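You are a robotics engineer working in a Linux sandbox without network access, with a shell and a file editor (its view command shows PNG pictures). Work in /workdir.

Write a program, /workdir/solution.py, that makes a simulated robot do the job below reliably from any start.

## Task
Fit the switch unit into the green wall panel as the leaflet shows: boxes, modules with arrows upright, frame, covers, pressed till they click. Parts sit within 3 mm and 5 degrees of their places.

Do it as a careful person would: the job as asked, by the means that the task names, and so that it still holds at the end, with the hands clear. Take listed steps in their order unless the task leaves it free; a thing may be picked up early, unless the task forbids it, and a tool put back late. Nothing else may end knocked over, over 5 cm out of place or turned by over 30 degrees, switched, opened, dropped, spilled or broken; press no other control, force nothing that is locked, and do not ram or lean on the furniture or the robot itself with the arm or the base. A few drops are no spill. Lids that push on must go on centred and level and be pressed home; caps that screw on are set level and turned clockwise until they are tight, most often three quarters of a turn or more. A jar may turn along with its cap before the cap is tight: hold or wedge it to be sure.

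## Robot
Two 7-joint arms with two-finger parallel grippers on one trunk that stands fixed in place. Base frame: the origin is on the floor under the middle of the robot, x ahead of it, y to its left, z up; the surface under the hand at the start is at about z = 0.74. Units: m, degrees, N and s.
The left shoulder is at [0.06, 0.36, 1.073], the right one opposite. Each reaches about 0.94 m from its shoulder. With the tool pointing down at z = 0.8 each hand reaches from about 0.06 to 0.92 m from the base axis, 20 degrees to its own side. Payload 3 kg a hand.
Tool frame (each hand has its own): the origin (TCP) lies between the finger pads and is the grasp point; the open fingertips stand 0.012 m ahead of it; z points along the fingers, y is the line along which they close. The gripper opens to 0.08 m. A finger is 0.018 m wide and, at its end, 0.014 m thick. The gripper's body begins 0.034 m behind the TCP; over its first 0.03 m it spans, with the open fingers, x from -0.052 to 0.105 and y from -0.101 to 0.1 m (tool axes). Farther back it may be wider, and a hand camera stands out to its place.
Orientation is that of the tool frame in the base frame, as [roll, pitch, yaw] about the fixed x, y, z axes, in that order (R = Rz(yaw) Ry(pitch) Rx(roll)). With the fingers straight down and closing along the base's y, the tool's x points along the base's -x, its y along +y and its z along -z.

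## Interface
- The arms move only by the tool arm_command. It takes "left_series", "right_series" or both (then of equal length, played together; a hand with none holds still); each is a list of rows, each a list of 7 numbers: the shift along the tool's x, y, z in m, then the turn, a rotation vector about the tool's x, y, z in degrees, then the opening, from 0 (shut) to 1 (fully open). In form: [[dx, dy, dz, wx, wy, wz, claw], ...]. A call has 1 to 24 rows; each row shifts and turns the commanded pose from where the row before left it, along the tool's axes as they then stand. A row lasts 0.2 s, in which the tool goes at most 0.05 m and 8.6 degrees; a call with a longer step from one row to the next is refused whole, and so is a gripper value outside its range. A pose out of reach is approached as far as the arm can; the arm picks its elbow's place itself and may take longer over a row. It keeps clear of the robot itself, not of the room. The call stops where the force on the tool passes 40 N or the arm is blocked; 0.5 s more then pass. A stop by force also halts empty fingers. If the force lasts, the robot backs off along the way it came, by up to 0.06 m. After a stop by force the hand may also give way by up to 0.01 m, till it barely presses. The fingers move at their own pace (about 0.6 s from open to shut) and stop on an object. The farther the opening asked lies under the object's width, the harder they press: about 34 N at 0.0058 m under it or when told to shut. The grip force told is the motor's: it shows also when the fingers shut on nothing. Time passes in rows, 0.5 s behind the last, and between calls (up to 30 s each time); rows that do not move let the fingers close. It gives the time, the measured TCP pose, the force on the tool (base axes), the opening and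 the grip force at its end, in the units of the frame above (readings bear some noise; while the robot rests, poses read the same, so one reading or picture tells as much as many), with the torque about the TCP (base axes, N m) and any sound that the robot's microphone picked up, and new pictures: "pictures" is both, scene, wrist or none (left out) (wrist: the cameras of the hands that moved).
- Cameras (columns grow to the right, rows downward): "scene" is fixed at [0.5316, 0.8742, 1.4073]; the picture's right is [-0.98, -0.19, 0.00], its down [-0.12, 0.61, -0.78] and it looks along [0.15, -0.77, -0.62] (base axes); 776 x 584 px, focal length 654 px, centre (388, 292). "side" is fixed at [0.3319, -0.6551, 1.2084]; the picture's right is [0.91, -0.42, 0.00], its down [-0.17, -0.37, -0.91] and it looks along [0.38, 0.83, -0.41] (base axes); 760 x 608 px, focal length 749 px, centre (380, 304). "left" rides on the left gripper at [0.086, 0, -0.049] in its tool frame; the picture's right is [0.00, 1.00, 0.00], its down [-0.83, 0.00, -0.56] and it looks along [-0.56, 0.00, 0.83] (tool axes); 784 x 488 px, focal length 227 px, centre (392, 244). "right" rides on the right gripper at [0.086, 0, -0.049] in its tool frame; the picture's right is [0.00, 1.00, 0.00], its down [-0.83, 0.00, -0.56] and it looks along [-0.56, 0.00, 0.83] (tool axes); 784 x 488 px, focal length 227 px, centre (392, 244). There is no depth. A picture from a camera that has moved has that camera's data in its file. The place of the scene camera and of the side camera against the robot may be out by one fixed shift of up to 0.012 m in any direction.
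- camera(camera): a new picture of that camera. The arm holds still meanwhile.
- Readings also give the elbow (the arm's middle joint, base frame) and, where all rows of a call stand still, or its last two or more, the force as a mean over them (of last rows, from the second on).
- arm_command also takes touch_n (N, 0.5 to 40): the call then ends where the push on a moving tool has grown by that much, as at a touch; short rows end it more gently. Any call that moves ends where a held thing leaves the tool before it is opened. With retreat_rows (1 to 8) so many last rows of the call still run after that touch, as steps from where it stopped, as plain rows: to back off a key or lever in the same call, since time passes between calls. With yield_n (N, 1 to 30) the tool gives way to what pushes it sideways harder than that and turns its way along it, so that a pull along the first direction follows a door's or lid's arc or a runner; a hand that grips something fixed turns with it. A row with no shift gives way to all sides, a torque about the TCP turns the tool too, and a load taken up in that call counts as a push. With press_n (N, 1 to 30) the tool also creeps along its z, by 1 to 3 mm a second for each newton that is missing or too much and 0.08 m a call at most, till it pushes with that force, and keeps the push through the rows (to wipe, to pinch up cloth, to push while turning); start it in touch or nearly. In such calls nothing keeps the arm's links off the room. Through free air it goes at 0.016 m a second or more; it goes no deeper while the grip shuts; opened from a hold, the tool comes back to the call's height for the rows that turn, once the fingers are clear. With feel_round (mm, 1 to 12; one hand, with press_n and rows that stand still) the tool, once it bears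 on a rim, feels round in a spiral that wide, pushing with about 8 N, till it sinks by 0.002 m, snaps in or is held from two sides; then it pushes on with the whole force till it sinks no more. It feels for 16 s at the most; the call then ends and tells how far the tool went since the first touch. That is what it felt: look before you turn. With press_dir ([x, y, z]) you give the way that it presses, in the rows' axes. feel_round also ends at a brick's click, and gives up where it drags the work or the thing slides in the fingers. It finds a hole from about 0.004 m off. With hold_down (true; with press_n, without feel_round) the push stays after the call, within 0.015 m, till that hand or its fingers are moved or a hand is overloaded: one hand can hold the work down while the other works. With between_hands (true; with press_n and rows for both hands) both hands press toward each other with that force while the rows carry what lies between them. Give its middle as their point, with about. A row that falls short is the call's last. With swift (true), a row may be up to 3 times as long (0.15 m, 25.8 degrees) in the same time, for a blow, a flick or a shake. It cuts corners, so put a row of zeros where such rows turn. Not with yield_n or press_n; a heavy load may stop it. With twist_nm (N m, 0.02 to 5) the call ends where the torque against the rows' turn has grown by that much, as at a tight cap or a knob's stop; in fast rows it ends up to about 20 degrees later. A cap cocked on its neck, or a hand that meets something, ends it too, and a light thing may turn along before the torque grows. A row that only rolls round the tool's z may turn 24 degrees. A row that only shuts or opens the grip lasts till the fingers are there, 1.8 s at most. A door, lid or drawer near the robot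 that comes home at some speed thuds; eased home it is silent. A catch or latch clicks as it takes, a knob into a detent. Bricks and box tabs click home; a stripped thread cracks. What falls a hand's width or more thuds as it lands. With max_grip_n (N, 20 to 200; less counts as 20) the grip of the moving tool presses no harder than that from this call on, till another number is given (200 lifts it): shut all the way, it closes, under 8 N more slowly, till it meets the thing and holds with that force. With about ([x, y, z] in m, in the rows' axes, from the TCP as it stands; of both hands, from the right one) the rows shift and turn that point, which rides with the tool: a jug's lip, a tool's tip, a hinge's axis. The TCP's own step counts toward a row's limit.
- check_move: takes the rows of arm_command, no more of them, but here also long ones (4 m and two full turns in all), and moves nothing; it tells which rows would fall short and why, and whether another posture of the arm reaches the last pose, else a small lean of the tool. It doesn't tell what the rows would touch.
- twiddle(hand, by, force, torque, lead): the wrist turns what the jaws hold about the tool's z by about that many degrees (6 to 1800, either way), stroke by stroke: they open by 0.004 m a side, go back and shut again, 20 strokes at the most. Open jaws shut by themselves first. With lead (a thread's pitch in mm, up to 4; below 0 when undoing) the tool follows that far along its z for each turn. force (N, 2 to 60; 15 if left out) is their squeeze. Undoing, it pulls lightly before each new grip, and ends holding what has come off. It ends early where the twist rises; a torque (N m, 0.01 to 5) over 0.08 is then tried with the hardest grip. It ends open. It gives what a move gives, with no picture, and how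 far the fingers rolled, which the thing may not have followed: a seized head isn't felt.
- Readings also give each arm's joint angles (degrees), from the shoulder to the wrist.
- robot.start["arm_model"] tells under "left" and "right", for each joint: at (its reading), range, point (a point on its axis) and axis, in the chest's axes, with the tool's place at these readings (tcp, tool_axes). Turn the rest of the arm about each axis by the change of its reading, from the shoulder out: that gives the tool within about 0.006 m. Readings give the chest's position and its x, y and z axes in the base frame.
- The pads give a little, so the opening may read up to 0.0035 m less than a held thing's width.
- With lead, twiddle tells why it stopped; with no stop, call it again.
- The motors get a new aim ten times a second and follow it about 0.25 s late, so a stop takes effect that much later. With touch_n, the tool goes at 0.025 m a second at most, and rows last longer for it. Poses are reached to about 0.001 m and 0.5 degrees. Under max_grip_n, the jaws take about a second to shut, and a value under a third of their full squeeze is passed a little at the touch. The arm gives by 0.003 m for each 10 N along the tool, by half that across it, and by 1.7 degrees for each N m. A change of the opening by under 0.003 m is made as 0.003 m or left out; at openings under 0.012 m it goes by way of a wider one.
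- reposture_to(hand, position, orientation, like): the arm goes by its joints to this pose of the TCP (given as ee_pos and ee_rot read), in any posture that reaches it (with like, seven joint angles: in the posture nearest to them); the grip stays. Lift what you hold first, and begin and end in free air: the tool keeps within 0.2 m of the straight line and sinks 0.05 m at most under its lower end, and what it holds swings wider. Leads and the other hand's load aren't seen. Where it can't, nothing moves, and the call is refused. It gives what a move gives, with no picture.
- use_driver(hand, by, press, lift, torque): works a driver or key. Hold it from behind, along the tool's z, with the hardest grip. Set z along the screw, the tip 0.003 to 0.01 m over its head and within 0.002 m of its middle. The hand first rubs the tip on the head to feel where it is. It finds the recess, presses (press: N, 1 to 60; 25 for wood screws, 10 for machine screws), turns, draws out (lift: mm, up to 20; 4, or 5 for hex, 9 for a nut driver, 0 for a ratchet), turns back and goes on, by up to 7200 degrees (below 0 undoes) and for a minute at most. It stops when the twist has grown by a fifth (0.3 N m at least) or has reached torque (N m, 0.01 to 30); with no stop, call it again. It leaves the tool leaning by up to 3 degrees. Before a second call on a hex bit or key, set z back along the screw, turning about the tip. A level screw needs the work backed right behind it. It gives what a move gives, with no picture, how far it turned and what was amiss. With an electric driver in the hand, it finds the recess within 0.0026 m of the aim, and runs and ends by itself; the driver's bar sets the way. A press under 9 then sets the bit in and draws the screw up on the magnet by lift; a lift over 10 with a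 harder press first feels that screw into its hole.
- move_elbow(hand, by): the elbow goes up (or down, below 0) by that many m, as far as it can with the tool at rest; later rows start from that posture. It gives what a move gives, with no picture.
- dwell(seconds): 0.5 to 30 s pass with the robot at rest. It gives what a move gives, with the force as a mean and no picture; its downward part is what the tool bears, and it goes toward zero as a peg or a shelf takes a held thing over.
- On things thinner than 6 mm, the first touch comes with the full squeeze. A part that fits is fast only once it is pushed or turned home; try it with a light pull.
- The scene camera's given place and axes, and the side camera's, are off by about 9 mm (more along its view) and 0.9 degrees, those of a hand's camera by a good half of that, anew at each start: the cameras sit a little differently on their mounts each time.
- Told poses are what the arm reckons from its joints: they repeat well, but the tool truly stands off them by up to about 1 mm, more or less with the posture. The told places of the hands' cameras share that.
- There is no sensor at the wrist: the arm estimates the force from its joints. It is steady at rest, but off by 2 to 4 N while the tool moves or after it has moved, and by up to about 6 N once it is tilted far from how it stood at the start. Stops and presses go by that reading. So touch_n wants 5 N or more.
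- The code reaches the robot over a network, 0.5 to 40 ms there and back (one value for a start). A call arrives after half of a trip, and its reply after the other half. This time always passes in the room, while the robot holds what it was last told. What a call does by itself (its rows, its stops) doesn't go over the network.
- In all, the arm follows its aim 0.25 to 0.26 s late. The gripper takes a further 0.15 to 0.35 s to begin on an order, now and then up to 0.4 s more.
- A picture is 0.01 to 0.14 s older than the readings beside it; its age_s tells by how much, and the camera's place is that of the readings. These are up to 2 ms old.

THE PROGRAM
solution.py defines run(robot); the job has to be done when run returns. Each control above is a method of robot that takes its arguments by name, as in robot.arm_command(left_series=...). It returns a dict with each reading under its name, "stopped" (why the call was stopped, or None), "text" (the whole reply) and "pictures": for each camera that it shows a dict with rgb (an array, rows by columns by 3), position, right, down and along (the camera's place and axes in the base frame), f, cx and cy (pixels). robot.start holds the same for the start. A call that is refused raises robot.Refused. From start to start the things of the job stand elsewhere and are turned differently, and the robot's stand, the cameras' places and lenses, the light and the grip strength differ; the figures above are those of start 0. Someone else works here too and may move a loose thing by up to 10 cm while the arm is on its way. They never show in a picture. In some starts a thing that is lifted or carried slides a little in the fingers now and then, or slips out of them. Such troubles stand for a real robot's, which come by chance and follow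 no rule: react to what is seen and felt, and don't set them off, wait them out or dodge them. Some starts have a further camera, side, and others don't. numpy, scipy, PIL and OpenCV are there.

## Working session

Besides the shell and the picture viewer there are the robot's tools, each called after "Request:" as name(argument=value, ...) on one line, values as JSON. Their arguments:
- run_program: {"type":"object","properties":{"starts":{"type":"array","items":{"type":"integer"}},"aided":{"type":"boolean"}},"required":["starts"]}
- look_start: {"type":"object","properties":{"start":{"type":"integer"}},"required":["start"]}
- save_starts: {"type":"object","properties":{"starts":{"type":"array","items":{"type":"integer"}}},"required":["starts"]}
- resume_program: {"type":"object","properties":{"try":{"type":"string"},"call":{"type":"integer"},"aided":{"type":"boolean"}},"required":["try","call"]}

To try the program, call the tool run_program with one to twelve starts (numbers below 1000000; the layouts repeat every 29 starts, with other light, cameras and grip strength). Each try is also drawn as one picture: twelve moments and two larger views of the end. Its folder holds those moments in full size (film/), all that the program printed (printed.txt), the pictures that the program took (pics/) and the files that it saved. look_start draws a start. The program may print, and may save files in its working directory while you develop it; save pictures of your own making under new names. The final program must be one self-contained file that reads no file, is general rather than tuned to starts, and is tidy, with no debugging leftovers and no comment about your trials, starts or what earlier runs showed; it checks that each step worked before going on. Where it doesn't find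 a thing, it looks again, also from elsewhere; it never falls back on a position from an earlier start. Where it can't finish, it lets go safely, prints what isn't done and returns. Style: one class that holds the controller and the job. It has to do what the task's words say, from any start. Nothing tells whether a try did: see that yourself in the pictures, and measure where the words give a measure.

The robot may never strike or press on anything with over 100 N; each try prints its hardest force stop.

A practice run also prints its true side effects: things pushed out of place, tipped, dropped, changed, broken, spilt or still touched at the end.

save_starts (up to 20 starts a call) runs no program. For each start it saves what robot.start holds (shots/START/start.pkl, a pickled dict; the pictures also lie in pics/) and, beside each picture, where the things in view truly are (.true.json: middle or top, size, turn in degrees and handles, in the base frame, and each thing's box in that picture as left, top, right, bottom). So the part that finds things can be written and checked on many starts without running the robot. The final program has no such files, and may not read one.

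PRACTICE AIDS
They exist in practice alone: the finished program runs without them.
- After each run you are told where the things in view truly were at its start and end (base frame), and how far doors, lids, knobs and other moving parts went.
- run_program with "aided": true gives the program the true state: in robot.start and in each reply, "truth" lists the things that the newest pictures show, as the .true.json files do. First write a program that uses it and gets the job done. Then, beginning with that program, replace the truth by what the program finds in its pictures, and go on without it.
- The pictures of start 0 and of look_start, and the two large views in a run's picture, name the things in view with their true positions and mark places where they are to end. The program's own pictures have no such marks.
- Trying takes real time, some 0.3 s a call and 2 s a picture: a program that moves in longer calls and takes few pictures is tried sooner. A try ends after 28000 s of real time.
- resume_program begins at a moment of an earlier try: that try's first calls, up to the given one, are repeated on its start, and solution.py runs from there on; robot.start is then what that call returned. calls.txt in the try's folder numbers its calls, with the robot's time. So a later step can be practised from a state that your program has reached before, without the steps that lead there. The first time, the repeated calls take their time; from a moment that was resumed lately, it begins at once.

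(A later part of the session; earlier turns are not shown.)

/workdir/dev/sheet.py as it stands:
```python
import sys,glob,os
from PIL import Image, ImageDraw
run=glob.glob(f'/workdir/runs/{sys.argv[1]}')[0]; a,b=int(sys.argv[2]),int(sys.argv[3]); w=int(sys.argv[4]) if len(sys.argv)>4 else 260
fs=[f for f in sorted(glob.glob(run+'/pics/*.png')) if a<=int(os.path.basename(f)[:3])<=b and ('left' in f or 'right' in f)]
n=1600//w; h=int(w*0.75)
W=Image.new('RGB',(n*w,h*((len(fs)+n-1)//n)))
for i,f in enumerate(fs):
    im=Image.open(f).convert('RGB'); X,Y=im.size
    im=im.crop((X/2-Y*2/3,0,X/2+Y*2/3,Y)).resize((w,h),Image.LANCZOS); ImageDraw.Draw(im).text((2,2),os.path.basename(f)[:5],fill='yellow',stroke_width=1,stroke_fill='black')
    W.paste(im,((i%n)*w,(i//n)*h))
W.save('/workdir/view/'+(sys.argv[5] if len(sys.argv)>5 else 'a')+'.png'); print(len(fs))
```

View /workdir/runs/042_start5012/film.png

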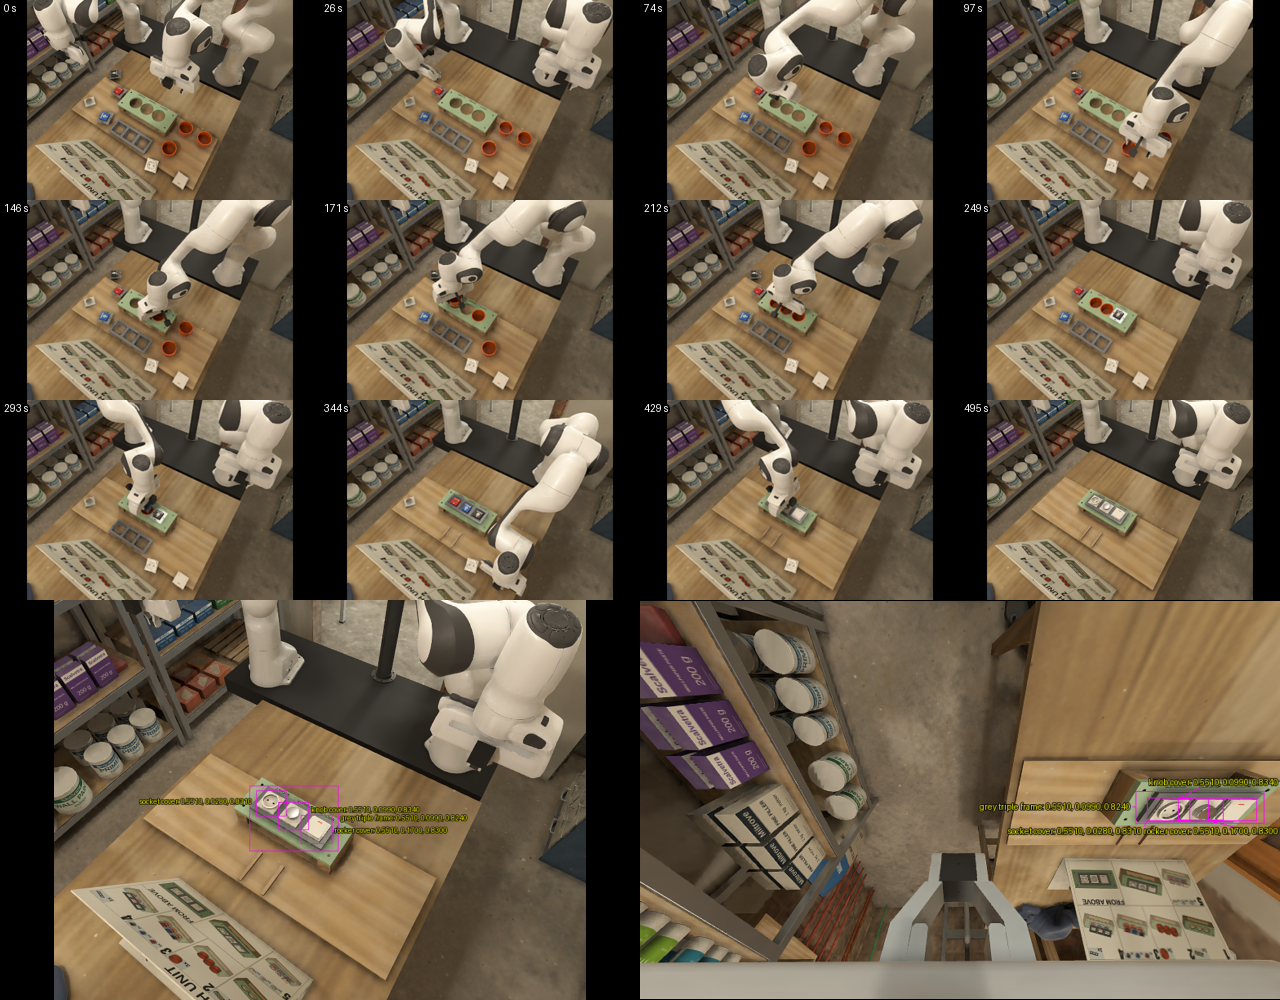

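Request:
run_program(starts=[4025,4026,4027,4028,4029,4030,4031,4032,4033,4034,4035,4036])

```text
start 4025: the program ran to its end; ended at 481 s after 272 calls; force stops 0; side effects: none; picture: runs/043_start4025/film.png
truly, at the start (base frame, m): grey triple frame middle [0.7, 0.05, 0.764], turned -90.0 degrees; orange cavity box middle [0.525, 0.267, 0.775], turned -90.0 degrees; orange cavity box middle [0.525, 0.37, 0.775], turned -90.0 degrees; orange cavity box middle [0.63, 0.267, 0.775], turned -90.0 degrees; black switch module middle [0.439, -0.291, 0.76], turned 112.0 degrees; rocker cover middle [0.74, 0.322, 0.761], turned -16.0 degrees; blue dimmer module middle [0.736, -0.17, 0.772], turned -65.0 degrees; knob cover middle [0.687, -0.278, 0.764], turned -131.0 degrees; red socket module middle [0.428, -0.116, 0.76], turned 164.0 degrees; socket cover middle [0.715, 0.22, 0.761], turned -90.0 degrees; green wall panel middle [0.55, 0.05, 0.784], turned -90.0 degrees; switch kit board middle [0.61, 0.05, 0.75], turned -90.0 degrees
truly, at the end (base frame, m): grey triple frame middle [0.551, 0.049, 0.824], turned -90.0 degrees; orange cavity box middle [0.551, -0.022, 0.794], turned -116.0 degrees; orange cavity box middle [0.551, 0.049, 0.794], turned -122.0 degrees; orange cavity box middle [0.551, 0.12, 0.794], turned -95.0 degrees; black switch module middle [0.551, 0.12, 0.811], turned -90.0 degrees; rocker cover middle [0.551, 0.12, 0.83], turned -91.0 degrees; blue dimmer module middle [0.551, 0.049, 0.811], turned -90.0 degrees; knob cover middle [0.551, 0.049, 0.834], turned -90.0 degrees; red socket module middle [0.551, -0.022, 0.811], turned -90.0 degrees; socket cover middle [0.551, -0.022, 0.831], turned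 -90.0 degrees

start 4026: the program ran to its end; ended at 456 s after 252 calls; force stops 0; side effects: none; picture: runs/043_start4026/film.png
truly, at the start (base frame, m): grey triple frame middle [0.7, 0.1, 0.764], turned -90.0 degrees; orange cavity box middle [0.525, 0.317, 0.775], turned -90.0 degrees; orange cavity box middle [0.525, 0.42, 0.775], turned -90.0 degrees; orange cavity box middle [0.659, 0.301, 0.775], turned 0.0 degrees; black switch module middle [0.431, -0.23, 0.76], turned -140.0 degrees; rocker cover middle [0.745, 0.415, 0.761], turned 89.0 degrees; blue dimmer module middle [0.694, -0.072, 0.772], turned 16.0 degrees; knob cover middle [0.663, -0.22, 0.764], turned 145.0 degrees; red socket module middle [0.525, -0.117, 0.772], turned -90.0 degrees; socket cover middle [0.762, 0.27, 0.759], turned 105.0 degrees; green wall panel middle [0.55, 0.1, 0.784], turned -90.0 degrees; switch kit board middle [0.61, 0.1, 0.75], turned -90.0 degrees
truly, at the end (base frame, m): grey triple frame middle [0.551, 0.1, 0.824], turned -90.0 degrees; orange cavity box middle [0.551, 0.1, 0.794], turned -123.0 degrees; orange cavity box middle [0.551, 0.171, 0.794], turned -116.0 degrees; orange cavity box middle [0.551, 0.029, 0.794], turned -25.0 degrees; black switch module middle [0.551, 0.171, 0.811], turned -90.0 degrees; rocker cover middle [0.551, 0.171, 0.83], turned -90.0 degrees; blue dimmer module middle [0.551, 0.1, 0.811], turned -90.0 degrees; knob cover middle [0.551, 0.1, 0.834], turned -179.0 degrees; red socket module middle [0.551, 0.029, 0.811], turned -90.0 degrees; socket cover middle [0.551, 0.029, 0.831], turned 89.0 degrees
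truly, parts that move: white mailer left front ear turns from 90 (shut) to 0 (open) degrees: -0 at the start, -0 to -0 on the way, -0 at the end; white mailer front wall turns from 90 (shut) to 0 (open) degrees: 0 at the start, 0 to 0 on the way, 0 at the end; white mailer right front ear turns from 90 (shut) to 0 (open) degrees: -0 at the start, -0 to -0 on the way, -0 at the end

start 4027: the program ran to its end; ended at 490 s after 281 calls; force stops 0; side effects: none; picture: runs/043_start4027/film.png
truly, at the start (base frame, m): grey triple frame middle [0.8, 0.15, 0.764], turned -90.0 degrees; orange cavity box middle [0.625, 0.367, 0.775], turned -90.0 degrees; orange cavity box middle [0.741, 0.467, 0.775], turned -4.0 degrees; orange cavity box middle [0.73, 0.367, 0.775], turned -90.0 degrees; black switch module middle [0.62, -0.185, 0.772], turned -157.0 degrees; rocker cover middle [0.866, 0.448, 0.757], turned 100.0 degrees; blue dimmer module middle [0.825, -0.086, 0.772], turned 86.0 degrees; knob cover middle [0.716, -0.212, 0.764], turned 60.0 degrees; red socket module middle [0.541, -0.045, 0.76], turned 177.0 degrees; socket cover middle [0.831, 0.321, 0.761], turned 127.0 degrees; green wall panel middle [0.65, 0.15, 0.784], turned -90.0 degrees; switch kit board middle [0.71, 0.15, 0.75], turned -90.0 degrees
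truly, at the end (base frame, m): grey triple frame middle [0.651, 0.15, 0.824], turned -90.0 degrees; orange cavity box middle [0.65, 0.079, 0.794], turned -118.0 degrees; orange cavity box middle [0.65, 0.15, 0.794], turned -36.0 degrees; orange cavity box middle [0.65, 0.221, 0.794], turned -118.0 degrees; black switch module middle [0.65, 0.221, 0.811], turned -90.0 degrees; rocker cover middle [0.65, 0.221, 0.83], turned -89.0 degrees; blue dimmer module middle [0.65, 0.15, 0.811], turned -90.0 degrees; knob cover middle [0.65, 0.15, 0.834], turned 90.0 degrees; red socket module middle [0.65, 0.079, 0.811], turned -90.0 degrees; socket cover middle [0.65, 0.079, 0.831], turned 90.0 degrees

start 4028: the program ran to its end; ended at 448 s after 255 calls; force stops 0; side effects: none; picture: runs/043_start4028/film.png
truly, at the start (base frame, m): grey triple frame middle [0.75, 0.05, 0.764], turned -90.0 degrees; orange cavity box middle [0.575, 0.267, 0.775], turned -90.0 degrees; orange cavity box middle [0.575, 0.37, 0.775], turned -90.0 degrees; orange cavity box middle [0.68, 0.267, 0.775], turned -90.0 degrees; black switch module middle [0.477, -0.278, 0.76], turned -95.0 degrees; rocker cover middle [0.774, 0.352, 0.761], turned 162.0 degrees; blue dimmer module middle [0.73, -0.161, 0.772], turned 2.0 degrees; knob cover middle [0.762, -0.285, 0.764], turned 41.0 degrees; red socket module middle [0.527, -0.175, 0.772], turned -98.0 degrees; socket cover middle [0.778, 0.259, 0.761], turned -160.0 degrees; green wall panel middle [0.6, 0.05, 0.784], turned -90.0 degrees; switch kit board middle [0.66, 0.05, 0.75], turned -90.0 degrees
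truly, at the end (base frame, m): grey triple frame middle [0.599, 0.048, 0.824], turned -90.0 degrees; orange cavity box middle [0.599, 0.049, 0.794], turned -114.0 degrees; orange cavity box middle [0.599, 0.12, 0.794], turned -115.0 degrees; orange cavity box middle [0.599, -0.022, 0.794], turned -126.0 degrees; black switch module middle [0.599, 0.12, 0.811], turned -90.0 degrees; rocker cover middle [0.599, 0.12, 0.83], turned -91.0 degrees; blue dimmer module middle [0.599, 0.049, 0.811], turned -90.0 degrees; knob cover middle [0.599, 0.049, 0.834], turned 90.0 degrees; red socket module middle [0.599, -0.022, 0.811], turned -90.0 degrees; socket cover middle [0.599, -0.022, 0.831], turned 90.0 degrees

start 4029: the program ran to its end; ended at 560 s after 311 calls; force stops 0; side effects: none; picture: runs/043_start4029/film.png
truly, at the start (base frame, m): grey triple frame middle [0.8, 0.05, 0.764], turned -90.0 degrees; orange cavity box middle [0.603, 0.319, 0.775], turned -76.0 degrees; orange cavity box middle [0.847, 0.363, 0.775], turned -84.0 degrees; orange cavity box middle [0.73, 0.267, 0.775], turned -90.0 degrees; black switch module middle [0.555, -0.284, 0.767], turned 137.0 degrees; rocker cover middle [0.753, 0.37, 0.761], turned -170.0 degrees; blue dimmer module middle [0.747, -0.167, 0.772], turned -120.0 degrees; knob cover middle [0.802, -0.287, 0.764], turned 23.0 degrees; red socket module middle [0.557, -0.166, 0.768], turned -81.0 degrees; socket cover middle [0.857, 0.237, 0.76], turned -136.0 degrees; green wall panel middle [0.65, 0.05, 0.784], turned -90.0 degrees; switch kit board middle [0.71, 0.05, 0.75], turned -90.0 degrees
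truly, at the end (base frame, m): grey triple frame middle [0.651, 0.05, 0.824], turned -90.0 degrees; orange cavity box middle [0.651, 0.05, 0.794], turned -101.0 degrees; orange cavity box middle [0.651, -0.021, 0.794], turned -109.0 degrees; orange cavity box middle [0.651, 0.121, 0.794], turned -93.0 degrees; black switch module middle [0.651, 0.121, 0.811], turned -90.0 degrees; rocker cover middle [0.651, 0.121, 0.83], turned -91.0 degrees; blue dimmer module middle [0.651, 0.05, 0.811], turned -90.0 degrees; knob cover middle [0.651, 0.05, 0.834], turned 91.0 degrees; red socket module middle [0.651, -0.021, 0.811], turned -90.0 degrees; socket cover middle [0.651, -0.021, 0.831], turned -89.0 degrees
Trying again: the socket cover has slipped out of the fingers.
Trying again: the right hand was stopped: stopped in row 5 (right hand): the held thing left the tool; the commanded pose is now the measured one.
Trying again: the right hand was stopped: stopped in row 5 (right hand): the held thing left the tool; the commanded pose is now the measured one.

start 4030: the program ran to its end; ended at 487 s after 295 calls; force stops 0; side effects: none; picture: runs/043_start4030/film.png
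truly, at the start (base frame, m): grey triple frame middle [0.75, 0.0, 0.764], turned -90.0 degrees; orange cavity box middle [0.575, 0.217, 0.775], turned -90.0 degrees; orange cavity box middle [0.779, 0.291, 0.775], turned 29.0 degrees; orange cavity box middle [0.68, 0.217, 0.775], turned -90.0 degrees; black switch module middle [0.575, -0.32, 0.772], turned -90.0 degrees; rocker cover middle [0.619, 0.309, 0.761], turned -1.0 degrees; blue dimmer module middle [0.68, -0.217, 0.772], turned -90.0 degrees; knob cover middle [0.676, -0.364, 0.764], turned 16.0 degrees; red socket module middle [0.482, -0.302, 0.76], turned 12.0 degrees; socket cover middle [0.806, 0.19, 0.76], turned 30.0 degrees; green wall panel middle [0.6, 0.0, 0.784], turned -90.0 degrees; switch kit board middle [0.66, 0.0, 0.75], turned -90.0 degrees
truly, at the end (base frame, m): grey triple frame middle [0.601, 0.0, 0.824], turned -90.0 degrees; orange cavity box middle [0.6, 0.071, 0.794], turned -114.0 degrees; orange cavity box middle [0.6, -0.071, 0.794], turned -7.0 degrees; orange cavity box middle [0.6, 0.0, 0.794], turned -115.0 degrees; black switch module middle [0.6, 0.071, 0.811], turned -89.0 degrees; rocker cover middle [0.6, 0.071, 0.83], turned -90.0 degrees; blue dimmer module middle [0.6, 0.0, 0.811], turned -89.0 degrees; knob cover middle [0.6, 0.0, 0.834], turned 89.0 degrees; red socket module middle [0.6, -0.071, 0.811], turned -90.0 degrees; socket cover middle [0.6, -0.071, 0.831], turned 90.0 degrees

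start 4031: the program ran to its end; ended at 490 s after 278 calls; force stops 0; side effects: none; picture: runs/043_start4031/film.png
truly, at the start (base frame, m): grey triple frame middle [0.8, 0.15, 0.764], turned -90.0 degrees; orange cavity box middle [0.625, 0.367, 0.775], turned -90.0 degrees; orange cavity box middle [0.625, 0.47, 0.775], turned -90.0 degrees; orange cavity box middle [0.73, 0.367, 0.775], turned -90.0 degrees; black switch module middle [0.609, -0.202, 0.772], turned -23.0 degrees; rocker cover middle [0.714, 0.467, 0.761], turned 44.0 degrees; blue dimmer module middle [0.822, -0.08, 0.772], turned -157.0 degrees; knob cover middle [0.815, -0.207, 0.764], turned 23.0 degrees; red socket module middle [0.586, -0.067, 0.772], turned 38.0 degrees; socket cover middle [0.815, 0.32, 0.761], turned -90.0 degrees; green wall panel middle [0.65, 0.15, 0.784], turned -90.0 degrees; switch kit board middle [0.71, 0.15, 0.75], turned -90.0 degrees
truly, at the end (base frame, m): grey triple frame middle [0.65, 0.15, 0.824], turned -90.0 degrees; orange cavity box middle [0.65, 0.079, 0.794], turned -140.0 degrees; orange cavity box middle [0.65, 0.15, 0.794], turned -125.0 degrees; orange cavity box middle [0.65, 0.221, 0.794], turned -95.0 degrees; black switch module middle [0.65, 0.221, 0.811], turned -90.0 degrees; rocker cover middle [0.65, 0.221, 0.83], turned -90.0 degrees; blue dimmer module middle [0.65, 0.15, 0.811], turned -91.0 degrees; knob cover middle [0.65, 0.15, 0.834], turned 90.0 degrees; red socket module middle [0.65, 0.079, 0.811], turned -91.0 degrees; socket cover middle [0.65, 0.079, 0.831], turned -90.0 degrees
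Trying again: the fingers missed the box.

start 4032: the program ran to its end; ended at 480 s after 261 calls; force stops 0; side effects: none; picture: runs/043_start4032/film.png
truly, at the start (base frame, m): grey triple frame middle [0.7, 0.0, 0.764], turned -90.0 degrees; orange cavity box middle [0.508, 0.22, 0.775], turned -63.0 degrees; orange cavity box middle [0.525, 0.32, 0.775], turned -90.0 degrees; orange cavity box middle [0.63, 0.217, 0.775], turned -90.0 degrees; black switch module middle [0.503, -0.303, 0.772], turned 16.0 degrees; rocker cover middle [0.717, 0.323, 0.761], turned 15.0 degrees; blue dimmer module middle [0.699, -0.21, 0.772], turned -92.0 degrees; knob cover middle [0.696, -0.332, 0.764], turned -33.0 degrees; red socket module middle [0.426, -0.199, 0.76], turned -100.0 degrees; socket cover middle [0.739, 0.182, 0.761], turned -57.0 degrees; green wall panel middle [0.55, 0.0, 0.784], turned -90.0 degrees; switch kit board middle [0.61, 0.0, 0.75], turned -90.0 degrees
truly, at the end (base frame, m): grey triple frame middle [0.551, -0.001, 0.824], turned -90.0 degrees; orange cavity box middle [0.55, -0.072, 0.794], turned -90.0 degrees; orange cavity box middle [0.55, -0.001, 0.794], turned -120.0 degrees; orange cavity box middle [0.55, 0.07, 0.794], turned -115.0 degrees; black switch module middle [0.55, 0.07, 0.811], turned -90.0 degrees; rocker cover middle [0.55, 0.07, 0.83], turned -89.0 degrees; blue dimmer module middle [0.55, -0.001, 0.811], turned -90.0 degrees; knob cover middle [0.55, -0.001, 0.834], turned -90.0 degrees; red socket module middle [0.55, -0.072, 0.811], turned -90.0 degrees; socket cover middle [0.55, -0.072, 0.831], turned -90.0 degrees
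truly, parts that move: white mailer left front ear turns from 90 (shut) to 0 (open) degrees: -0 at the start, -0 to -0 on the way, -0 at the end; white mailer front wall turns from 90 (shut) to 0 (open) degrees: 0 at the start, 0 to 0 on the way, 0 at the end; white mailer right front ear turns from 90 (shut) to 0 (open) degrees: -0 at the start, -0 to -0 on the way, -0 at the end

start 4033: the program ran to its end; ended at 458 s after 264 calls; force stops 0; side effects: none; picture: runs/043_start4033/film.png
truly, at the start (base frame, m): grey triple frame middle [0.75, 0.0, 0.764], turned -90.0 degrees; orange cavity box middle [0.575, 0.217, 0.775], turned -90.0 degrees; orange cavity box middle [0.575, 0.32, 0.775], turned -90.0 degrees; orange cavity box middle [0.68, 0.217, 0.775], turned -90.0 degrees; black switch module middle [0.478, -0.218, 0.76], turned -30.0 degrees; rocker cover middle [0.772, 0.322, 0.761], turned -116.0 degrees; blue dimmer module middle [0.769, -0.233, 0.772], turned 165.0 degrees; knob cover middle [0.718, -0.322, 0.764], turned 180.0 degrees; red socket module middle [0.575, -0.217, 0.772], turned -90.0 degrees; socket cover middle [0.765, 0.17, 0.761], turned -90.0 degrees; green wall panel middle [0.6, 0.0, 0.784], turned -90.0 degrees; switch kit board middle [0.66, 0.0, 0.75], turned -90.0 degrees
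truly, at the end (base frame, m): grey triple frame middle [0.6, -0.001, 0.824], turned -90.0 degrees; orange cavity box middle [0.6, -0.072, 0.794], turned -124.0 degrees; orange cavity box middle [0.6, -0.001, 0.794], turned -115.0 degrees; orange cavity box middle [0.6, 0.07, 0.794], turned -95.0 degrees; black switch module middle [0.6, 0.07, 0.811], turned -90.0 degrees; rocker cover middle [0.6, 0.07, 0.83], turned -89.0 degrees; blue dimmer module middle [0.6, -0.001, 0.811], turned -90.0 degrees; knob cover middle [0.6, -0.001, 0.834], turned -180.0 degrees; red socket module middle [0.6, -0.072, 0.811], turned -89.0 degrees; socket cover middle [0.6, -0.072, 0.831], turned -89.0 degrees

start 4034: the program ran to its end; ended at 504 s after 294 calls; force stops 0; side effects: none; picture: runs/043_start4034/film.png
truly, at the start (base frame, m): grey triple frame middle [0.8, 0.0, 0.764], turned -90.0 degrees; orange cavity box middle [0.625, 0.217, 0.775], turned -90.0 degrees; orange cavity box middle [0.625, 0.32, 0.775], turned -90.0 degrees; orange cavity box middle [0.73, 0.217, 0.775], turned -90.0 degrees; black switch module middle [0.579, -0.35, 0.772], turned 107.0 degrees; rocker cover middle [0.718, 0.33, 0.761], turned 88.0 degrees; blue dimmer module middle [0.803, -0.212, 0.772], turned 88.0 degrees; knob cover middle [0.788, -0.317, 0.764], turned -164.0 degrees; red socket module middle [0.532, -0.145, 0.76], turned 81.0 degrees; socket cover middle [0.868, 0.193, 0.757], turned 175.0 degrees; green wall panel middle [0.65, 0.0, 0.784], turned -90.0 degrees; switch kit board middle [0.71, 0.0, 0.75], turned -90.0 degrees
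truly, at the end (base frame, m): grey triple frame middle [0.652, 0.0, 0.824], turned -90.0 degrees; orange cavity box middle [0.652, 0.071, 0.794], turned -93.0 degrees; orange cavity box middle [0.652, 0.0, 0.794], turned -115.0 degrees; orange cavity box middle [0.652, -0.071, 0.794], turned -121.0 degrees; black switch module middle [0.652, 0.071, 0.811], turned -90.0 degrees; rocker cover middle [0.652, 0.071, 0.83], turned -89.0 degrees; blue dimmer module middle [0.652, 0.0, 0.811], turned -90.0 degrees; knob cover middle [0.652, 0.0, 0.834], turned 180.0 degrees; red socket module middle [0.652, -0.071, 0.811], turned -90.0 degrees; socket cover middle [0.652, -0.071, 0.831], turned 91.0 degrees

start 4035: the program ran to its end; ended at 469 s after 276 calls; force stops 0; side effects: none; picture: runs/043_start4035/film.png
truly, at the start (base frame, m): grey triple frame middle [0.75, 0.0, 0.764], turned -90.0 degrees; orange cavity box middle [0.575, 0.217, 0.775], turned -90.0 degrees; orange cavity box middle [0.617, 0.314, 0.775], turned 6.0 degrees; orange cavity box middle [0.68, 0.217, 0.775], turned -90.0 degrees; black switch module middle [0.57, -0.338, 0.772], turned 22.0 degrees; rocker cover middle [0.812, 0.262, 0.758], turned -115.0 degrees; blue dimmer module middle [0.732, -0.177, 0.772], turned -10.0 degrees; knob cover middle [0.76, -0.333, 0.764], turned 43.0 degrees; red socket module middle [0.481, -0.214, 0.76], turned -99.0 degrees; socket cover middle [0.765, 0.17, 0.761], turned -90.0 degrees; green wall panel middle [0.6, 0.0, 0.784], turned -90.0 degrees; switch kit board middle [0.66, 0.0, 0.75], turned -90.0 degrees
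truly, at the end (base frame, m): grey triple frame middle [0.6, 0.0, 0.824], turned -90.0 degrees; orange cavity box middle [0.6, -0.071, 0.794], turned -121.0 degrees; orange cavity box middle [0.6, 0.0, 0.794], turned -18.0 degrees; orange cavity box middle [0.6, 0.071, 0.794], turned -115.0 degrees; black switch module middle [0.6, 0.071, 0.811], turned -90.0 degrees; rocker cover middle [0.6, 0.071, 0.83], turned -91.0 degrees; blue dimmer module middle [0.6, 0.0, 0.811], turned -90.0 degrees; knob cover middle [0.6, 0.0, 0.834], turned 90.0 degrees; red socket module middle [0.6, -0.071, 0.811], turned -90.0 degrees; socket cover middle [0.6, -0.071, 0.831], turned -89.0 degrees

start 4036: the program ran to its end; ended at 522 s after 336 calls; force stops 0; side effects: none; picture: runs/043_start4036/film.png
truly, at the start (base frame, m): grey triple frame middle [0.7, -0.05, 0.764], turned -90.0 degrees; orange cavity box middle [0.525, 0.167, 0.775], turned -90.0 degrees; orange cavity box middle [0.615, 0.271, 0.775], turned -180.0 degrees; orange cavity box middle [0.63, 0.167, 0.775], turned -90.0 degrees; black switch module middle [0.529, -0.393, 0.772], turned -60.0 degrees; rocker cover middle [0.705, 0.269, 0.761], turned -110.0 degrees; blue dimmer module middle [0.702, -0.231, 0.772], turned -149.0 degrees; knob cover middle [0.684, -0.403, 0.764], turned -50.0 degrees; red socket module middle [0.427, -0.145, 0.76], turned 140.0 degrees; socket cover middle [0.767, 0.168, 0.757], turned 1.0 degrees; green wall panel middle [0.55, -0.05, 0.784], turned -90.0 degrees; switch kit board middle [0.61, -0.05, 0.75], turned -90.0 degrees
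truly, at the end (base frame, m): grey triple frame middle [0.551, -0.049, 0.824], turned -90.0 degrees; orange cavity box middle [0.551, -0.12, 0.794], turned -124.0 degrees; orange cavity box middle [0.551, 0.022, 0.794], turned 154.0 degrees; orange cavity box middle [0.551, -0.049, 0.794], turned -115.0 degrees; black switch module middle [0.551, 0.022, 0.811], turned -90.0 degrees; rocker cover middle [0.551, 0.022, 0.83], turned -90.0 degrees; blue dimmer module middle [0.551, -0.049, 0.811], turned -90.0 degrees; knob cover middle [0.551, -0.049, 0.834], turned 0.0 degrees; red socket module middle [0.551, -0.12, 0.811], turned -91.0 degrees; socket cover middle [0.551, -0.12, 0.831], turned -89.0 degrees
```

```bash
cd /workdir && python3 dev/sheet.py 043_start4031 20 110 200 a
```

```text
24
```

View /workdir/view/a.png

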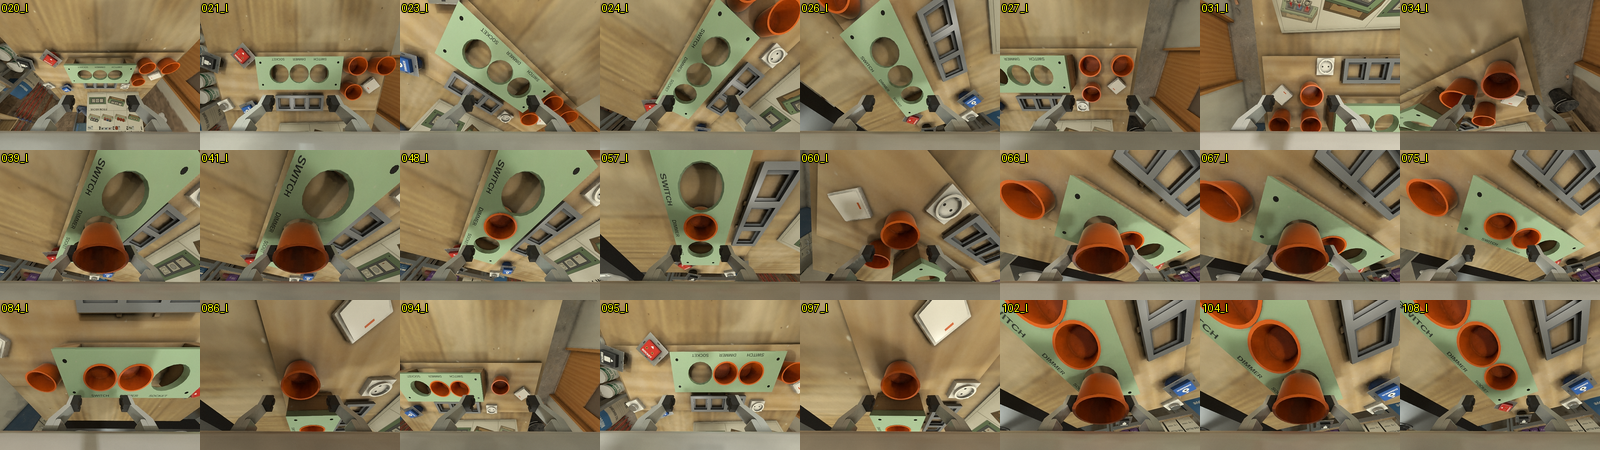

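Request:
run_program(starts=[4037,4038,4039,4040,4041,4042,4043,4044,4045,4046,4047,4048])

```text
start 4037: the program ran to its end; ended at 580 s after 386 calls; force stops 0; side effects: none; picture: runs/044_start4037/film.png
truly, at the start (base frame, m): grey triple frame middle [0.8, 0.15, 0.764], turned -90.0 degrees; orange cavity box middle [0.834, 0.417, 0.775], turned 93.0 degrees; orange cavity box middle [0.621, 0.4, 0.775], turned 29.0 degrees; orange cavity box middle [0.73, 0.367, 0.775], turned -90.0 degrees; black switch module middle [0.527, -0.121, 0.76], turned 50.0 degrees; rocker cover middle [0.73, 0.465, 0.761], turned -90.0 degrees; blue dimmer module middle [0.767, -0.01, 0.772], turned 180.0 degrees; knob cover middle [0.637, -0.183, 0.764], turned -147.0 degrees; red socket module middle [0.532, 0.216, 0.76], turned 72.0 degrees; socket cover middle [0.863, 0.312, 0.758], turned 170.0 degrees; green wall panel middle [0.65, 0.15, 0.784], turned -90.0 degrees; switch kit board middle [0.71, 0.15, 0.75], turned -90.0 degrees
truly, at the end (base frame, m): grey triple frame middle [0.652, 0.151, 0.824], turned -91.0 degrees; orange cavity box middle [0.653, 0.222, 0.794], turned 63.0 degrees; orange cavity box middle [0.652, 0.08, 0.794], turned -1.0 degrees; orange cavity box middle [0.652, 0.151, 0.794], turned -116.0 degrees; black switch module middle [0.653, 0.222, 0.811], turned -90.0 degrees; rocker cover middle [0.653, 0.222, 0.83], turned -90.0 degrees; blue dimmer module middle [0.652, 0.151, 0.81], turned -91.0 degrees; knob cover middle [0.652, 0.151, 0.833], turned -91.0 degrees; red socket module middle [0.652, 0.08, 0.811], turned -89.0 degrees; socket cover middle [0.652, 0.08, 0.831], turned 91.0 degrees
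Not confirmed: the socket module is in its seat, but it did not click or lie flat.

start 4038: the program ran to its end; ended at 698 s after 208 calls; force stops 0; side effects: none; picture: runs/044_start4038/film.png
truly, at the start (base frame, m): grey triple frame middle [0.8, 0.05, 0.764], turned -90.0 degrees; orange cavity box middle [0.625, 0.267, 0.775], turned -90.0 degrees; orange cavity box middle [0.625, 0.37, 0.775], turned -90.0 degrees; orange cavity box middle [0.73, 0.267, 0.775], turned -90.0 degrees; black switch module middle [0.541, -0.289, 0.76], turned -5.0 degrees; rocker cover middle [0.793, 0.368, 0.761], turned -180.0 degrees; blue dimmer module middle [0.769, -0.179, 0.772], turned 128.0 degrees; knob cover middle [0.749, -0.297, 0.764], turned 44.0 degrees; red socket module middle [0.527, -0.083, 0.76], turned 118.0 degrees; socket cover middle [0.844, 0.222, 0.761], turned 119.0 degrees; green wall panel middle [0.65, 0.05, 0.784], turned -90.0 degrees; switch kit board middle [0.71, 0.05, 0.75], turned -90.0 degrees
truly, at the end (base frame, m): grey triple frame middle [0.654, 0.049, 0.83], turned -90.0 degrees; orange cavity box middle [0.647, 0.121, 0.794], turned -96.0 degrees; orange cavity box middle [0.647, 0.05, 0.794], turned -119.0 degrees; orange cavity box middle [0.647, -0.021, 0.794], turned -117.0 degrees; black switch module middle [0.647, 0.121, 0.811], turned -90.0 degrees; rocker cover middle [0.793, 0.368, 0.761], turned -180.0 degrees; blue dimmer module middle [0.647, 0.05, 0.811], turned -90.0 degrees; knob cover middle [0.749, -0.297, 0.764], turned 44.0 degrees; red socket module middle [0.647, -0.021, 0.811], turned -90.0 degrees; socket cover middle [0.844, 0.222, 0.761], turned 119.0 degrees
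Trying again: the frame has slipped out of the fingers.
Trying again: there is no way to take the upturned frame.
Trying again: there is no way to take the frame.
Trying again: there is no way to take the frame.
Trying again: there is no way to take the frame.
Trying again: there is no way to take the frame.
Trying again: there is no way to take the frame.
Trying again: there is no way to take the frame.
Stopped: the frame could not be fitted. Not done: frame, socket cover, rocker cover, knob cover.

start 4039: the program ran to its end; ended at 466 s after 270 calls; force stops 0; side effects: none; picture: runs/044_start4039/film.png
truly, at the start (base frame, m): grey triple frame middle [0.75, 0.0, 0.764], turned -90.0 degrees; orange cavity box middle [0.672, 0.313, 0.775], turned 30.0 degrees; orange cavity box middle [0.552, 0.327, 0.775], turned -22.0 degrees; orange cavity box middle [0.68, 0.217, 0.775], turned -90.0 degrees; black switch module middle [0.496, -0.356, 0.766], turned 11.0 degrees; rocker cover middle [0.78, 0.313, 0.761], turned -136.0 degrees; blue dimmer module middle [0.735, -0.188, 0.772], turned 111.0 degrees; knob cover middle [0.698, -0.341, 0.764], turned -143.0 degrees; red socket module middle [0.524, -0.214, 0.772], turned 57.0 degrees; socket cover middle [0.765, 0.17, 0.761], turned -90.0 degrees; green wall panel middle [0.6, 0.0, 0.784], turned -90.0 degrees; switch kit board middle [0.66, 0.0, 0.75], turned -90.0 degrees
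truly, at the end (base frame, m): grey triple frame middle [0.6, 0.0, 0.824], turned -90.0 degrees; orange cavity box middle [0.6, 0.071, 0.794], turned -1.0 degrees; orange cavity box middle [0.6, 0.0, 0.794], turned -52.0 degrees; orange cavity box middle [0.6, -0.071, 0.794], turned -114.0 degrees; black switch module middle [0.6, 0.071, 0.811], turned -90.0 degrees; rocker cover middle [0.6, 0.071, 0.83], turned -89.0 degrees; blue dimmer module middle [0.6, 0.0, 0.811], turned -90.0 degrees; knob cover middle [0.6, 0.0, 0.834], turned -90.0 degrees; red socket module middle [0.6, -0.071, 0.811], turned -90.0 degrees; socket cover middle [0.6, -0.071, 0.831], turned -89.0 degrees
truly, parts that move: white mailer left front ear turns from 90 (shut) to 0 (open) degrees: -0 at the start, -0 to -0 on the way, -0 at the end; white mailer front wall turns from 90 (shut) to 0 (open) degrees: 0 at the start, 0 to 0 on the way, 0 at the end; white mailer right front ear turns from 90 (shut) to 0 (open) degrees: -0 at the start, -0 to -0 on the way, -0 at the end

start 4040: the program ran to its end; ended at 463 s after 285 calls; force stops 0; side effects: none; picture: runs/044_start4040/film.png
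truly, at the start (base frame, m): grey triple frame middle [0.8, 0.05, 0.764], turned -90.0 degrees; orange cavity box middle [0.625, 0.267, 0.775], turned -90.0 degrees; orange cavity box middle [0.625, 0.37, 0.775], turned -90.0 degrees; orange cavity box middle [0.73, 0.267, 0.775], turned -90.0 degrees; black switch module middle [0.625, -0.27, 0.772], turned -90.0 degrees; rocker cover middle [0.765, 0.381, 0.761], turned 175.0 degrees; blue dimmer module middle [0.758, -0.176, 0.772], turned 1.0 degrees; knob cover middle [0.817, -0.289, 0.764], turned 142.0 degrees; red socket module middle [0.535, -0.204, 0.76], turned -88.0 degrees; socket cover middle [0.836, 0.254, 0.761], turned 178.0 degrees; green wall panel middle [0.65, 0.05, 0.784], turned -90.0 degrees; switch kit board middle [0.71, 0.05, 0.75], turned -90.0 degrees
truly, at the end (base frame, m): grey triple frame middle [0.651, 0.048, 0.824], turned -90.0 degrees; orange cavity box middle [0.652, -0.022, 0.794], turned -121.0 degrees; orange cavity box middle [0.652, 0.049, 0.794], turned -124.0 degrees; orange cavity box middle [0.651, 0.12, 0.794], turned -116.0 degrees; black switch module middle [0.651, 0.12, 0.811], turned -90.0 degrees; rocker cover middle [0.651, 0.12, 0.83], turned -90.0 degrees; blue dimmer module middle [0.652, 0.049, 0.811], turned -89.0 degrees; knob cover middle [0.652, 0.049, 0.834], turned -180.0 degrees; red socket module middle [0.652, -0.022, 0.811], turned -90.0 degrees; socket cover middle [0.652, -0.022, 0.831], turned 91.0 degrees

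start 4041: the program ran to its end; ended at 485 s after 300 calls; force stops 0; side effects: none; picture: runs/044_start4041/film.png
truly, at the start (base frame, m): grey triple frame middle [0.75, 0.15, 0.764], turned -90.0 degrees; orange cavity box middle [0.575, 0.367, 0.775], turned -90.0 degrees; orange cavity box middle [0.649, 0.47, 0.775], turned -127.0 degrees; orange cavity box middle [0.68, 0.367, 0.775], turned -90.0 degrees; black switch module middle [0.487, -0.079, 0.76], turned 29.0 degrees; rocker cover middle [0.742, 0.453, 0.761], turned 180.0 degrees; blue dimmer module middle [0.79, -0.036, 0.772], turned 161.0 degrees; knob cover middle [0.636, -0.165, 0.764], turned -179.0 degrees; red socket module middle [0.476, -0.18, 0.76], turned -83.0 degrees; socket cover middle [0.765, 0.32, 0.761], turned -90.0 degrees; green wall panel middle [0.6, 0.15, 0.784], turned -90.0 degrees; switch kit board middle [0.66, 0.15, 0.75], turned -90.0 degrees
truly, at the end (base frame, m): grey triple frame middle [0.601, 0.15, 0.824], turned -90.0 degrees; orange cavity box middle [0.601, 0.079, 0.794], turned -126.0 degrees; orange cavity box middle [0.601, 0.15, 0.794], turned -155.0 degrees; orange cavity box middle [0.601, 0.221, 0.794], turned -120.0 degrees; black switch module middle [0.601, 0.221, 0.811], turned -90.0 degrees; rocker cover middle [0.601, 0.221, 0.83], turned -90.0 degrees; blue dimmer module middle [0.601, 0.15, 0.811], turned -91.0 degrees; knob cover middle [0.601, 0.15, 0.834], turned 178.0 degrees; red socket module middle [0.601, 0.079, 0.811], turned -90.0 degrees; socket cover middle [0.601, 0.079, 0.831], turned -90.0 degrees

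start 4042: the program ran to its end; ended at 493 s after 298 calls; force stops 0; side effects: none; picture: runs/044_start4042/film.png
truly, at the start (base frame, m): grey triple frame middle [0.8, 0.1, 0.764], turned -90.0 degrees; orange cavity box middle [0.625, 0.317, 0.775], turned -90.0 degrees; orange cavity box middle [0.69, 0.42, 0.775], turned -91.0 degrees; orange cavity box middle [0.73, 0.317, 0.775], turned -90.0 degrees; black switch module middle [0.616, -0.238, 0.772], turned 99.0 degrees; rocker cover middle [0.874, 0.377, 0.756], turned -29.0 degrees; blue dimmer module middle [0.76, -0.083, 0.772], turned 1.0 degrees; knob cover middle [0.808, -0.25, 0.764], turned 149.0 degrees; red socket module middle [0.546, -0.114, 0.766], turned -81.0 degrees; socket cover middle [0.815, 0.27, 0.761], turned -90.0 degrees; green wall panel middle [0.65, 0.1, 0.784], turned -90.0 degrees; switch kit board middle [0.71, 0.1, 0.75], turned -90.0 degrees
truly, at the end (base frame, m): grey triple frame middle [0.652, 0.099, 0.824], turned -90.0 degrees; orange cavity box middle [0.652, 0.17, 0.794], turned -96.0 degrees; orange cavity box middle [0.652, 0.099, 0.794], turned -116.0 degrees; orange cavity box middle [0.652, 0.028, 0.794], turned -125.0 degrees; black switch module middle [0.652, 0.17, 0.811], turned -90.0 degrees; rocker cover middle [0.652, 0.17, 0.83], turned -91.0 degrees; blue dimmer module middle [0.652, 0.099, 0.811], turned -90.0 degrees; knob cover middle [0.652, 0.099, 0.834], turned -179.0 degrees; red socket module middle [0.652, 0.028, 0.811], turned -90.0 degrees; socket cover middle [0.652, 0.028, 0.831], turned -91.0 degrees

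start 4043: the program ran to its end; ended at 506 s after 325 calls; force stops 0; side effects: none; picture: runs/044_start4043/film.png
truly, at the start (base frame, m): grey triple frame middle [0.75, 0.15, 0.764], turned -90.0 degrees; orange cavity box middle [0.575, 0.367, 0.775], turned -90.0 degrees; orange cavity box middle [0.679, 0.475, 0.775], turned 36.0 degrees; orange cavity box middle [0.68, 0.367, 0.775], turned -90.0 degrees; black switch module middle [0.552, -0.191, 0.772], turned -52.0 degrees; rocker cover middle [0.791, 0.466, 0.761], turned -10.0 degrees; blue dimmer module middle [0.64, -0.081, 0.772], turned -161.0 degrees; knob cover middle [0.752, -0.209, 0.764], turned -179.0 degrees; red socket module middle [0.506, -0.08, 0.768], turned -33.0 degrees; socket cover middle [0.765, 0.32, 0.761], turned -90.0 degrees; green wall panel middle [0.6, 0.15, 0.784], turned -90.0 degrees; switch kit board middle [0.66, 0.15, 0.75], turned -90.0 degrees
truly, at the end (base frame, m): grey triple frame middle [0.601, 0.15, 0.824], turned -90.0 degrees; orange cavity box middle [0.601, 0.079, 0.794], turned -114.0 degrees; orange cavity box middle [0.601, 0.15, 0.794], turned 11.0 degrees; orange cavity box middle [0.601, 0.221, 0.794], turned -95.0 degrees; black switch module middle [0.601, 0.221, 0.811], turned -90.0 degrees; rocker cover middle [0.601, 0.221, 0.83], turned -91.0 degrees; blue dimmer module middle [0.601, 0.15, 0.811], turned -90.0 degrees; knob cover middle [0.601, 0.15, 0.834], turned 180.0 degrees; red socket module middle [0.601, 0.079, 0.811], turned -90.0 degrees; socket cover middle [0.601, 0.079, 0.831], turned -90.0 degrees

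start 4044: the program ran to its end; ended at 449 s after 263 calls; force stops 0; side effects: none; picture: runs/044_start4044/film.png
truly, at the start (base frame, m): grey triple frame middle [0.75, 0.0, 0.764], turned -90.0 degrees; orange cavity box middle [0.575, 0.217, 0.775], turned -90.0 degrees; orange cavity box middle [0.559, 0.323, 0.775], turned 164.0 degrees; orange cavity box middle [0.68, 0.217, 0.775], turned -90.0 degrees; black switch module middle [0.528, -0.343, 0.772], turned -109.0 degrees; rocker cover middle [0.697, 0.326, 0.761], turned -40.0 degrees; blue dimmer module middle [0.75, -0.238, 0.772], turned 176.0 degrees; knob cover middle [0.664, -0.359, 0.764], turned 127.0 degrees; red socket module middle [0.487, -0.209, 0.76], turned 1.0 degrees; socket cover middle [0.765, 0.17, 0.761], turned -90.0 degrees; green wall panel middle [0.6, 0.0, 0.784], turned -90.0 degrees; switch kit board middle [0.66, 0.0, 0.75], turned -90.0 degrees
truly, at the end (base frame, m): grey triple frame middle [0.601, 0.0, 0.824], turned -90.0 degrees; orange cavity box middle [0.6, -0.071, 0.794], turned -124.0 degrees; orange cavity box middle [0.6, 0.0, 0.794], turned 139.0 degrees; orange cavity box middle [0.6, 0.071, 0.794], turned -95.0 degrees; black switch module middle [0.6, 0.071, 0.811], turned -90.0 degrees; rocker cover middle [0.6, 0.071, 0.83], turned -91.0 degrees; blue dimmer module middle [0.6, 0.0, 0.811], turned -90.0 degrees; knob cover middle [0.6, 0.0, 0.834], turned -179.0 degrees; red socket module middle [0.6, -0.071, 0.811], turned -90.0 degrees; socket cover middle [0.6, -0.071, 0.831], turned -89.0 degrees

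start 4045: the program ran to its end; ended at 476 s after 269 calls; force stops 0; side effects: none; picture: runs/044_start4045/film.png
truly, at the start (base frame, m): grey triple frame middle [0.75, 0.15, 0.764], turned -90.0 degrees; orange cavity box middle [0.56, 0.371, 0.775], turned -86.0 degrees; orange cavity box middle [0.575, 0.47, 0.775], turned -90.0 degrees; orange cavity box middle [0.68, 0.367, 0.775], turned -90.0 degrees; black switch module middle [0.505, -0.185, 0.767], turned -2.0 degrees; rocker cover middle [0.781, 0.45, 0.761], turned 63.0 degrees; blue dimmer module middle [0.748, -0.059, 0.772], turned -14.0 degrees; knob cover middle [0.773, -0.2, 0.764], turned -33.0 degrees; red socket module middle [0.575, -0.067, 0.772], turned -90.0 degrees; socket cover middle [0.766, 0.356, 0.761], turned -73.0 degrees; green wall panel middle [0.6, 0.15, 0.784], turned -90.0 degrees
truly, at the end (base frame, m): grey triple frame middle [0.601, 0.149, 0.824], turned -90.0 degrees; orange cavity box middle [0.601, 0.078, 0.794], turned -116.0 degrees; orange cavity box middle [0.601, 0.149, 0.794], turned -125.0 degrees; orange cavity box middle [0.601, 0.22, 0.794], turned -94.0 degrees; black switch module middle [0.601, 0.22, 0.811], turned -90.0 degrees; rocker cover middle [0.601, 0.22, 0.83], turned -90.0 degrees; blue dimmer module middle [0.601, 0.149, 0.811], turned -90.0 degrees; knob cover middle [0.601, 0.149, 0.834], turned 1.0 degrees; red socket module middle [0.601, 0.078, 0.811], turned -90.0 degrees; socket cover middle [0.601, 0.078, 0.831], turned -90.0 degrees

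start 4046: the program ran to its end; ended at 449 s after 262 calls; force stops 0; side effects: none; picture: runs/044_start4046/film.png
truly, at the start (base frame, m): grey triple frame middle [0.8, 0.0, 0.764], turned -90.0 degrees; orange cavity box middle [0.625, 0.217, 0.775], turned -90.0 degrees; orange cavity box middle [0.625, 0.32, 0.775], turned -90.0 degrees; orange cavity box middle [0.73, 0.217, 0.775], turned -90.0 degrees; black switch module middle [0.556, -0.339, 0.768], turned 28.0 degrees; rocker cover middle [0.73, 0.315, 0.761], turned -90.0 degrees; blue dimmer module middle [0.802, -0.206, 0.772], turned -150.0 degrees; knob cover middle [0.783, -0.344, 0.764], turned -164.0 degrees; red socket module middle [0.536, -0.232, 0.76], turned 91.0 degrees; socket cover middle [0.848, 0.212, 0.761], turned -42.0 degrees; green wall panel middle [0.65, 0.0, 0.784], turned -90.0 degrees; switch kit board middle [0.71, 0.0, 0.75], turned -90.0 degrees
truly, at the end (base frame, m): grey triple frame middle [0.651, 0.0, 0.824], turned -90.0 degrees; orange cavity box middle [0.651, -0.071, 0.794], turned -120.0 degrees; orange cavity box middle [0.651, 0.0, 0.794], turned -118.0 degrees; orange cavity box middle [0.65, 0.071, 0.794], turned -95.0 degrees; black switch module middle [0.65, 0.071, 0.811], turned -89.0 degrees; rocker cover middle [0.65, 0.071, 0.83], turned -91.0 degrees; blue dimmer module middle [0.651, 0.0, 0.811], turned -89.0 degrees; knob cover middle [0.651, 0.0, 0.834], turned -89.0 degrees; red socket module middle [0.651, -0.071, 0.811], turned -89.0 degrees; socket cover middle [0.651, -0.071, 0.831], turned -89.0 degrees

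start 4047: the program ran to its end; ended at 486 s after 282 calls; force stops 0; side effects: none; picture: runs/044_start4047/film.png
truly, at the start (base frame, m): grey triple frame middle [0.8, 0.15, 0.764], turned -90.0 degrees; orange cavity box middle [0.639, 0.445, 0.775], turned -94.0 degrees; orange cavity box middle [0.83, 0.442, 0.775], turned 171.0 degrees; orange cavity box middle [0.712, 0.354, 0.775], turned -4.0 degrees; black switch module middle [0.546, -0.189, 0.766], turned -165.0 degrees; rocker cover middle [0.73, 0.465, 0.761], turned -90.0 degrees; blue dimmer module middle [0.763, -0.081, 0.772], turned 56.0 degrees; knob cover middle [0.769, -0.186, 0.764], turned 164.0 degrees; red socket module middle [0.625, -0.067, 0.772], turned -90.0 degrees; socket cover middle [0.862, 0.332, 0.758], turned 3.0 degrees; green wall panel middle [0.65, 0.15, 0.784], turned -90.0 degrees; switch kit board middle [0.71, 0.15, 0.75], turned -90.0 degrees
truly, at the end (base frame, m): grey triple frame middle [0.651, 0.15, 0.824], turned -90.0 degrees; orange cavity box middle [0.65, 0.221, 0.794], turned -119.0 degrees; orange cavity box middle [0.65, 0.15, 0.794], turned 144.0 degrees; orange cavity box middle [0.65, 0.079, 0.794], turned -34.0 degrees; black switch module middle [0.65, 0.221, 0.811], turned -90.0 degrees; rocker cover middle [0.65, 0.221, 0.83], turned -90.0 degrees; blue dimmer module middle [0.65, 0.15, 0.811], turned -90.0 degrees; knob cover middle [0.65, 0.15, 0.834], turned 180.0 degrees; red socket module middle [0.65, 0.079, 0.811], turned -89.0 degrees; socket cover middle [0.65, 0.079, 0.831], turned -90.0 degrees

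start 4048: the program ran to its end; ended at 459 s after 275 calls; force stops 0; side effects: none; picture: runs/044_start4048/film.png
truly, at the start (base frame, m): grey triple frame middle [0.7, 0.05, 0.764], turned -90.0 degrees; orange cavity box middle [0.525, 0.267, 0.775], turned -90.0 degrees; orange cavity box middle [0.586, 0.369, 0.775], turned -105.0 degrees; orange cavity box middle [0.63, 0.267, 0.775], turned -90.0 degrees; black switch module middle [0.525, -0.27, 0.772], turned -90.0 degrees; rocker cover middle [0.784, 0.312, 0.755], turned 131.0 degrees; blue dimmer module middle [0.718, -0.127, 0.772], turned 159.0 degrees; knob cover middle [0.627, -0.31, 0.764], turned 39.0 degrees; red socket module middle [0.43, -0.213, 0.76], turned 172.0 degrees; socket cover middle [0.715, 0.22, 0.761], turned -90.0 degrees; green wall panel middle [0.55, 0.05, 0.784], turned -90.0 degrees; switch kit board middle [0.61, 0.05, 0.75], turned -90.0 degrees
truly, at the end (base frame, m): grey triple frame middle [0.552, 0.05, 0.824], turned -90.0 degrees; orange cavity box middle [0.552, -0.021, 0.794], turned -115.0 degrees; orange cavity box middle [0.552, 0.05, 0.794], turned -140.0 degrees; orange cavity box middle [0.551, 0.121, 0.794], turned -120.0 degrees; black switch module middle [0.551, 0.121, 0.811], turned -90.0 degrees; rocker cover middle [0.551, 0.121, 0.83], turned -91.0 degrees; blue dimmer module middle [0.552, 0.05, 0.811], turned -90.0 degrees; knob cover middle [0.552, 0.05, 0.834], turned 90.0 degrees; red socket module middle [0.552, -0.021, 0.811], turned -90.0 degrees; socket cover middle [0.552, -0.021, 0.831], turned -91.0 degrees
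```

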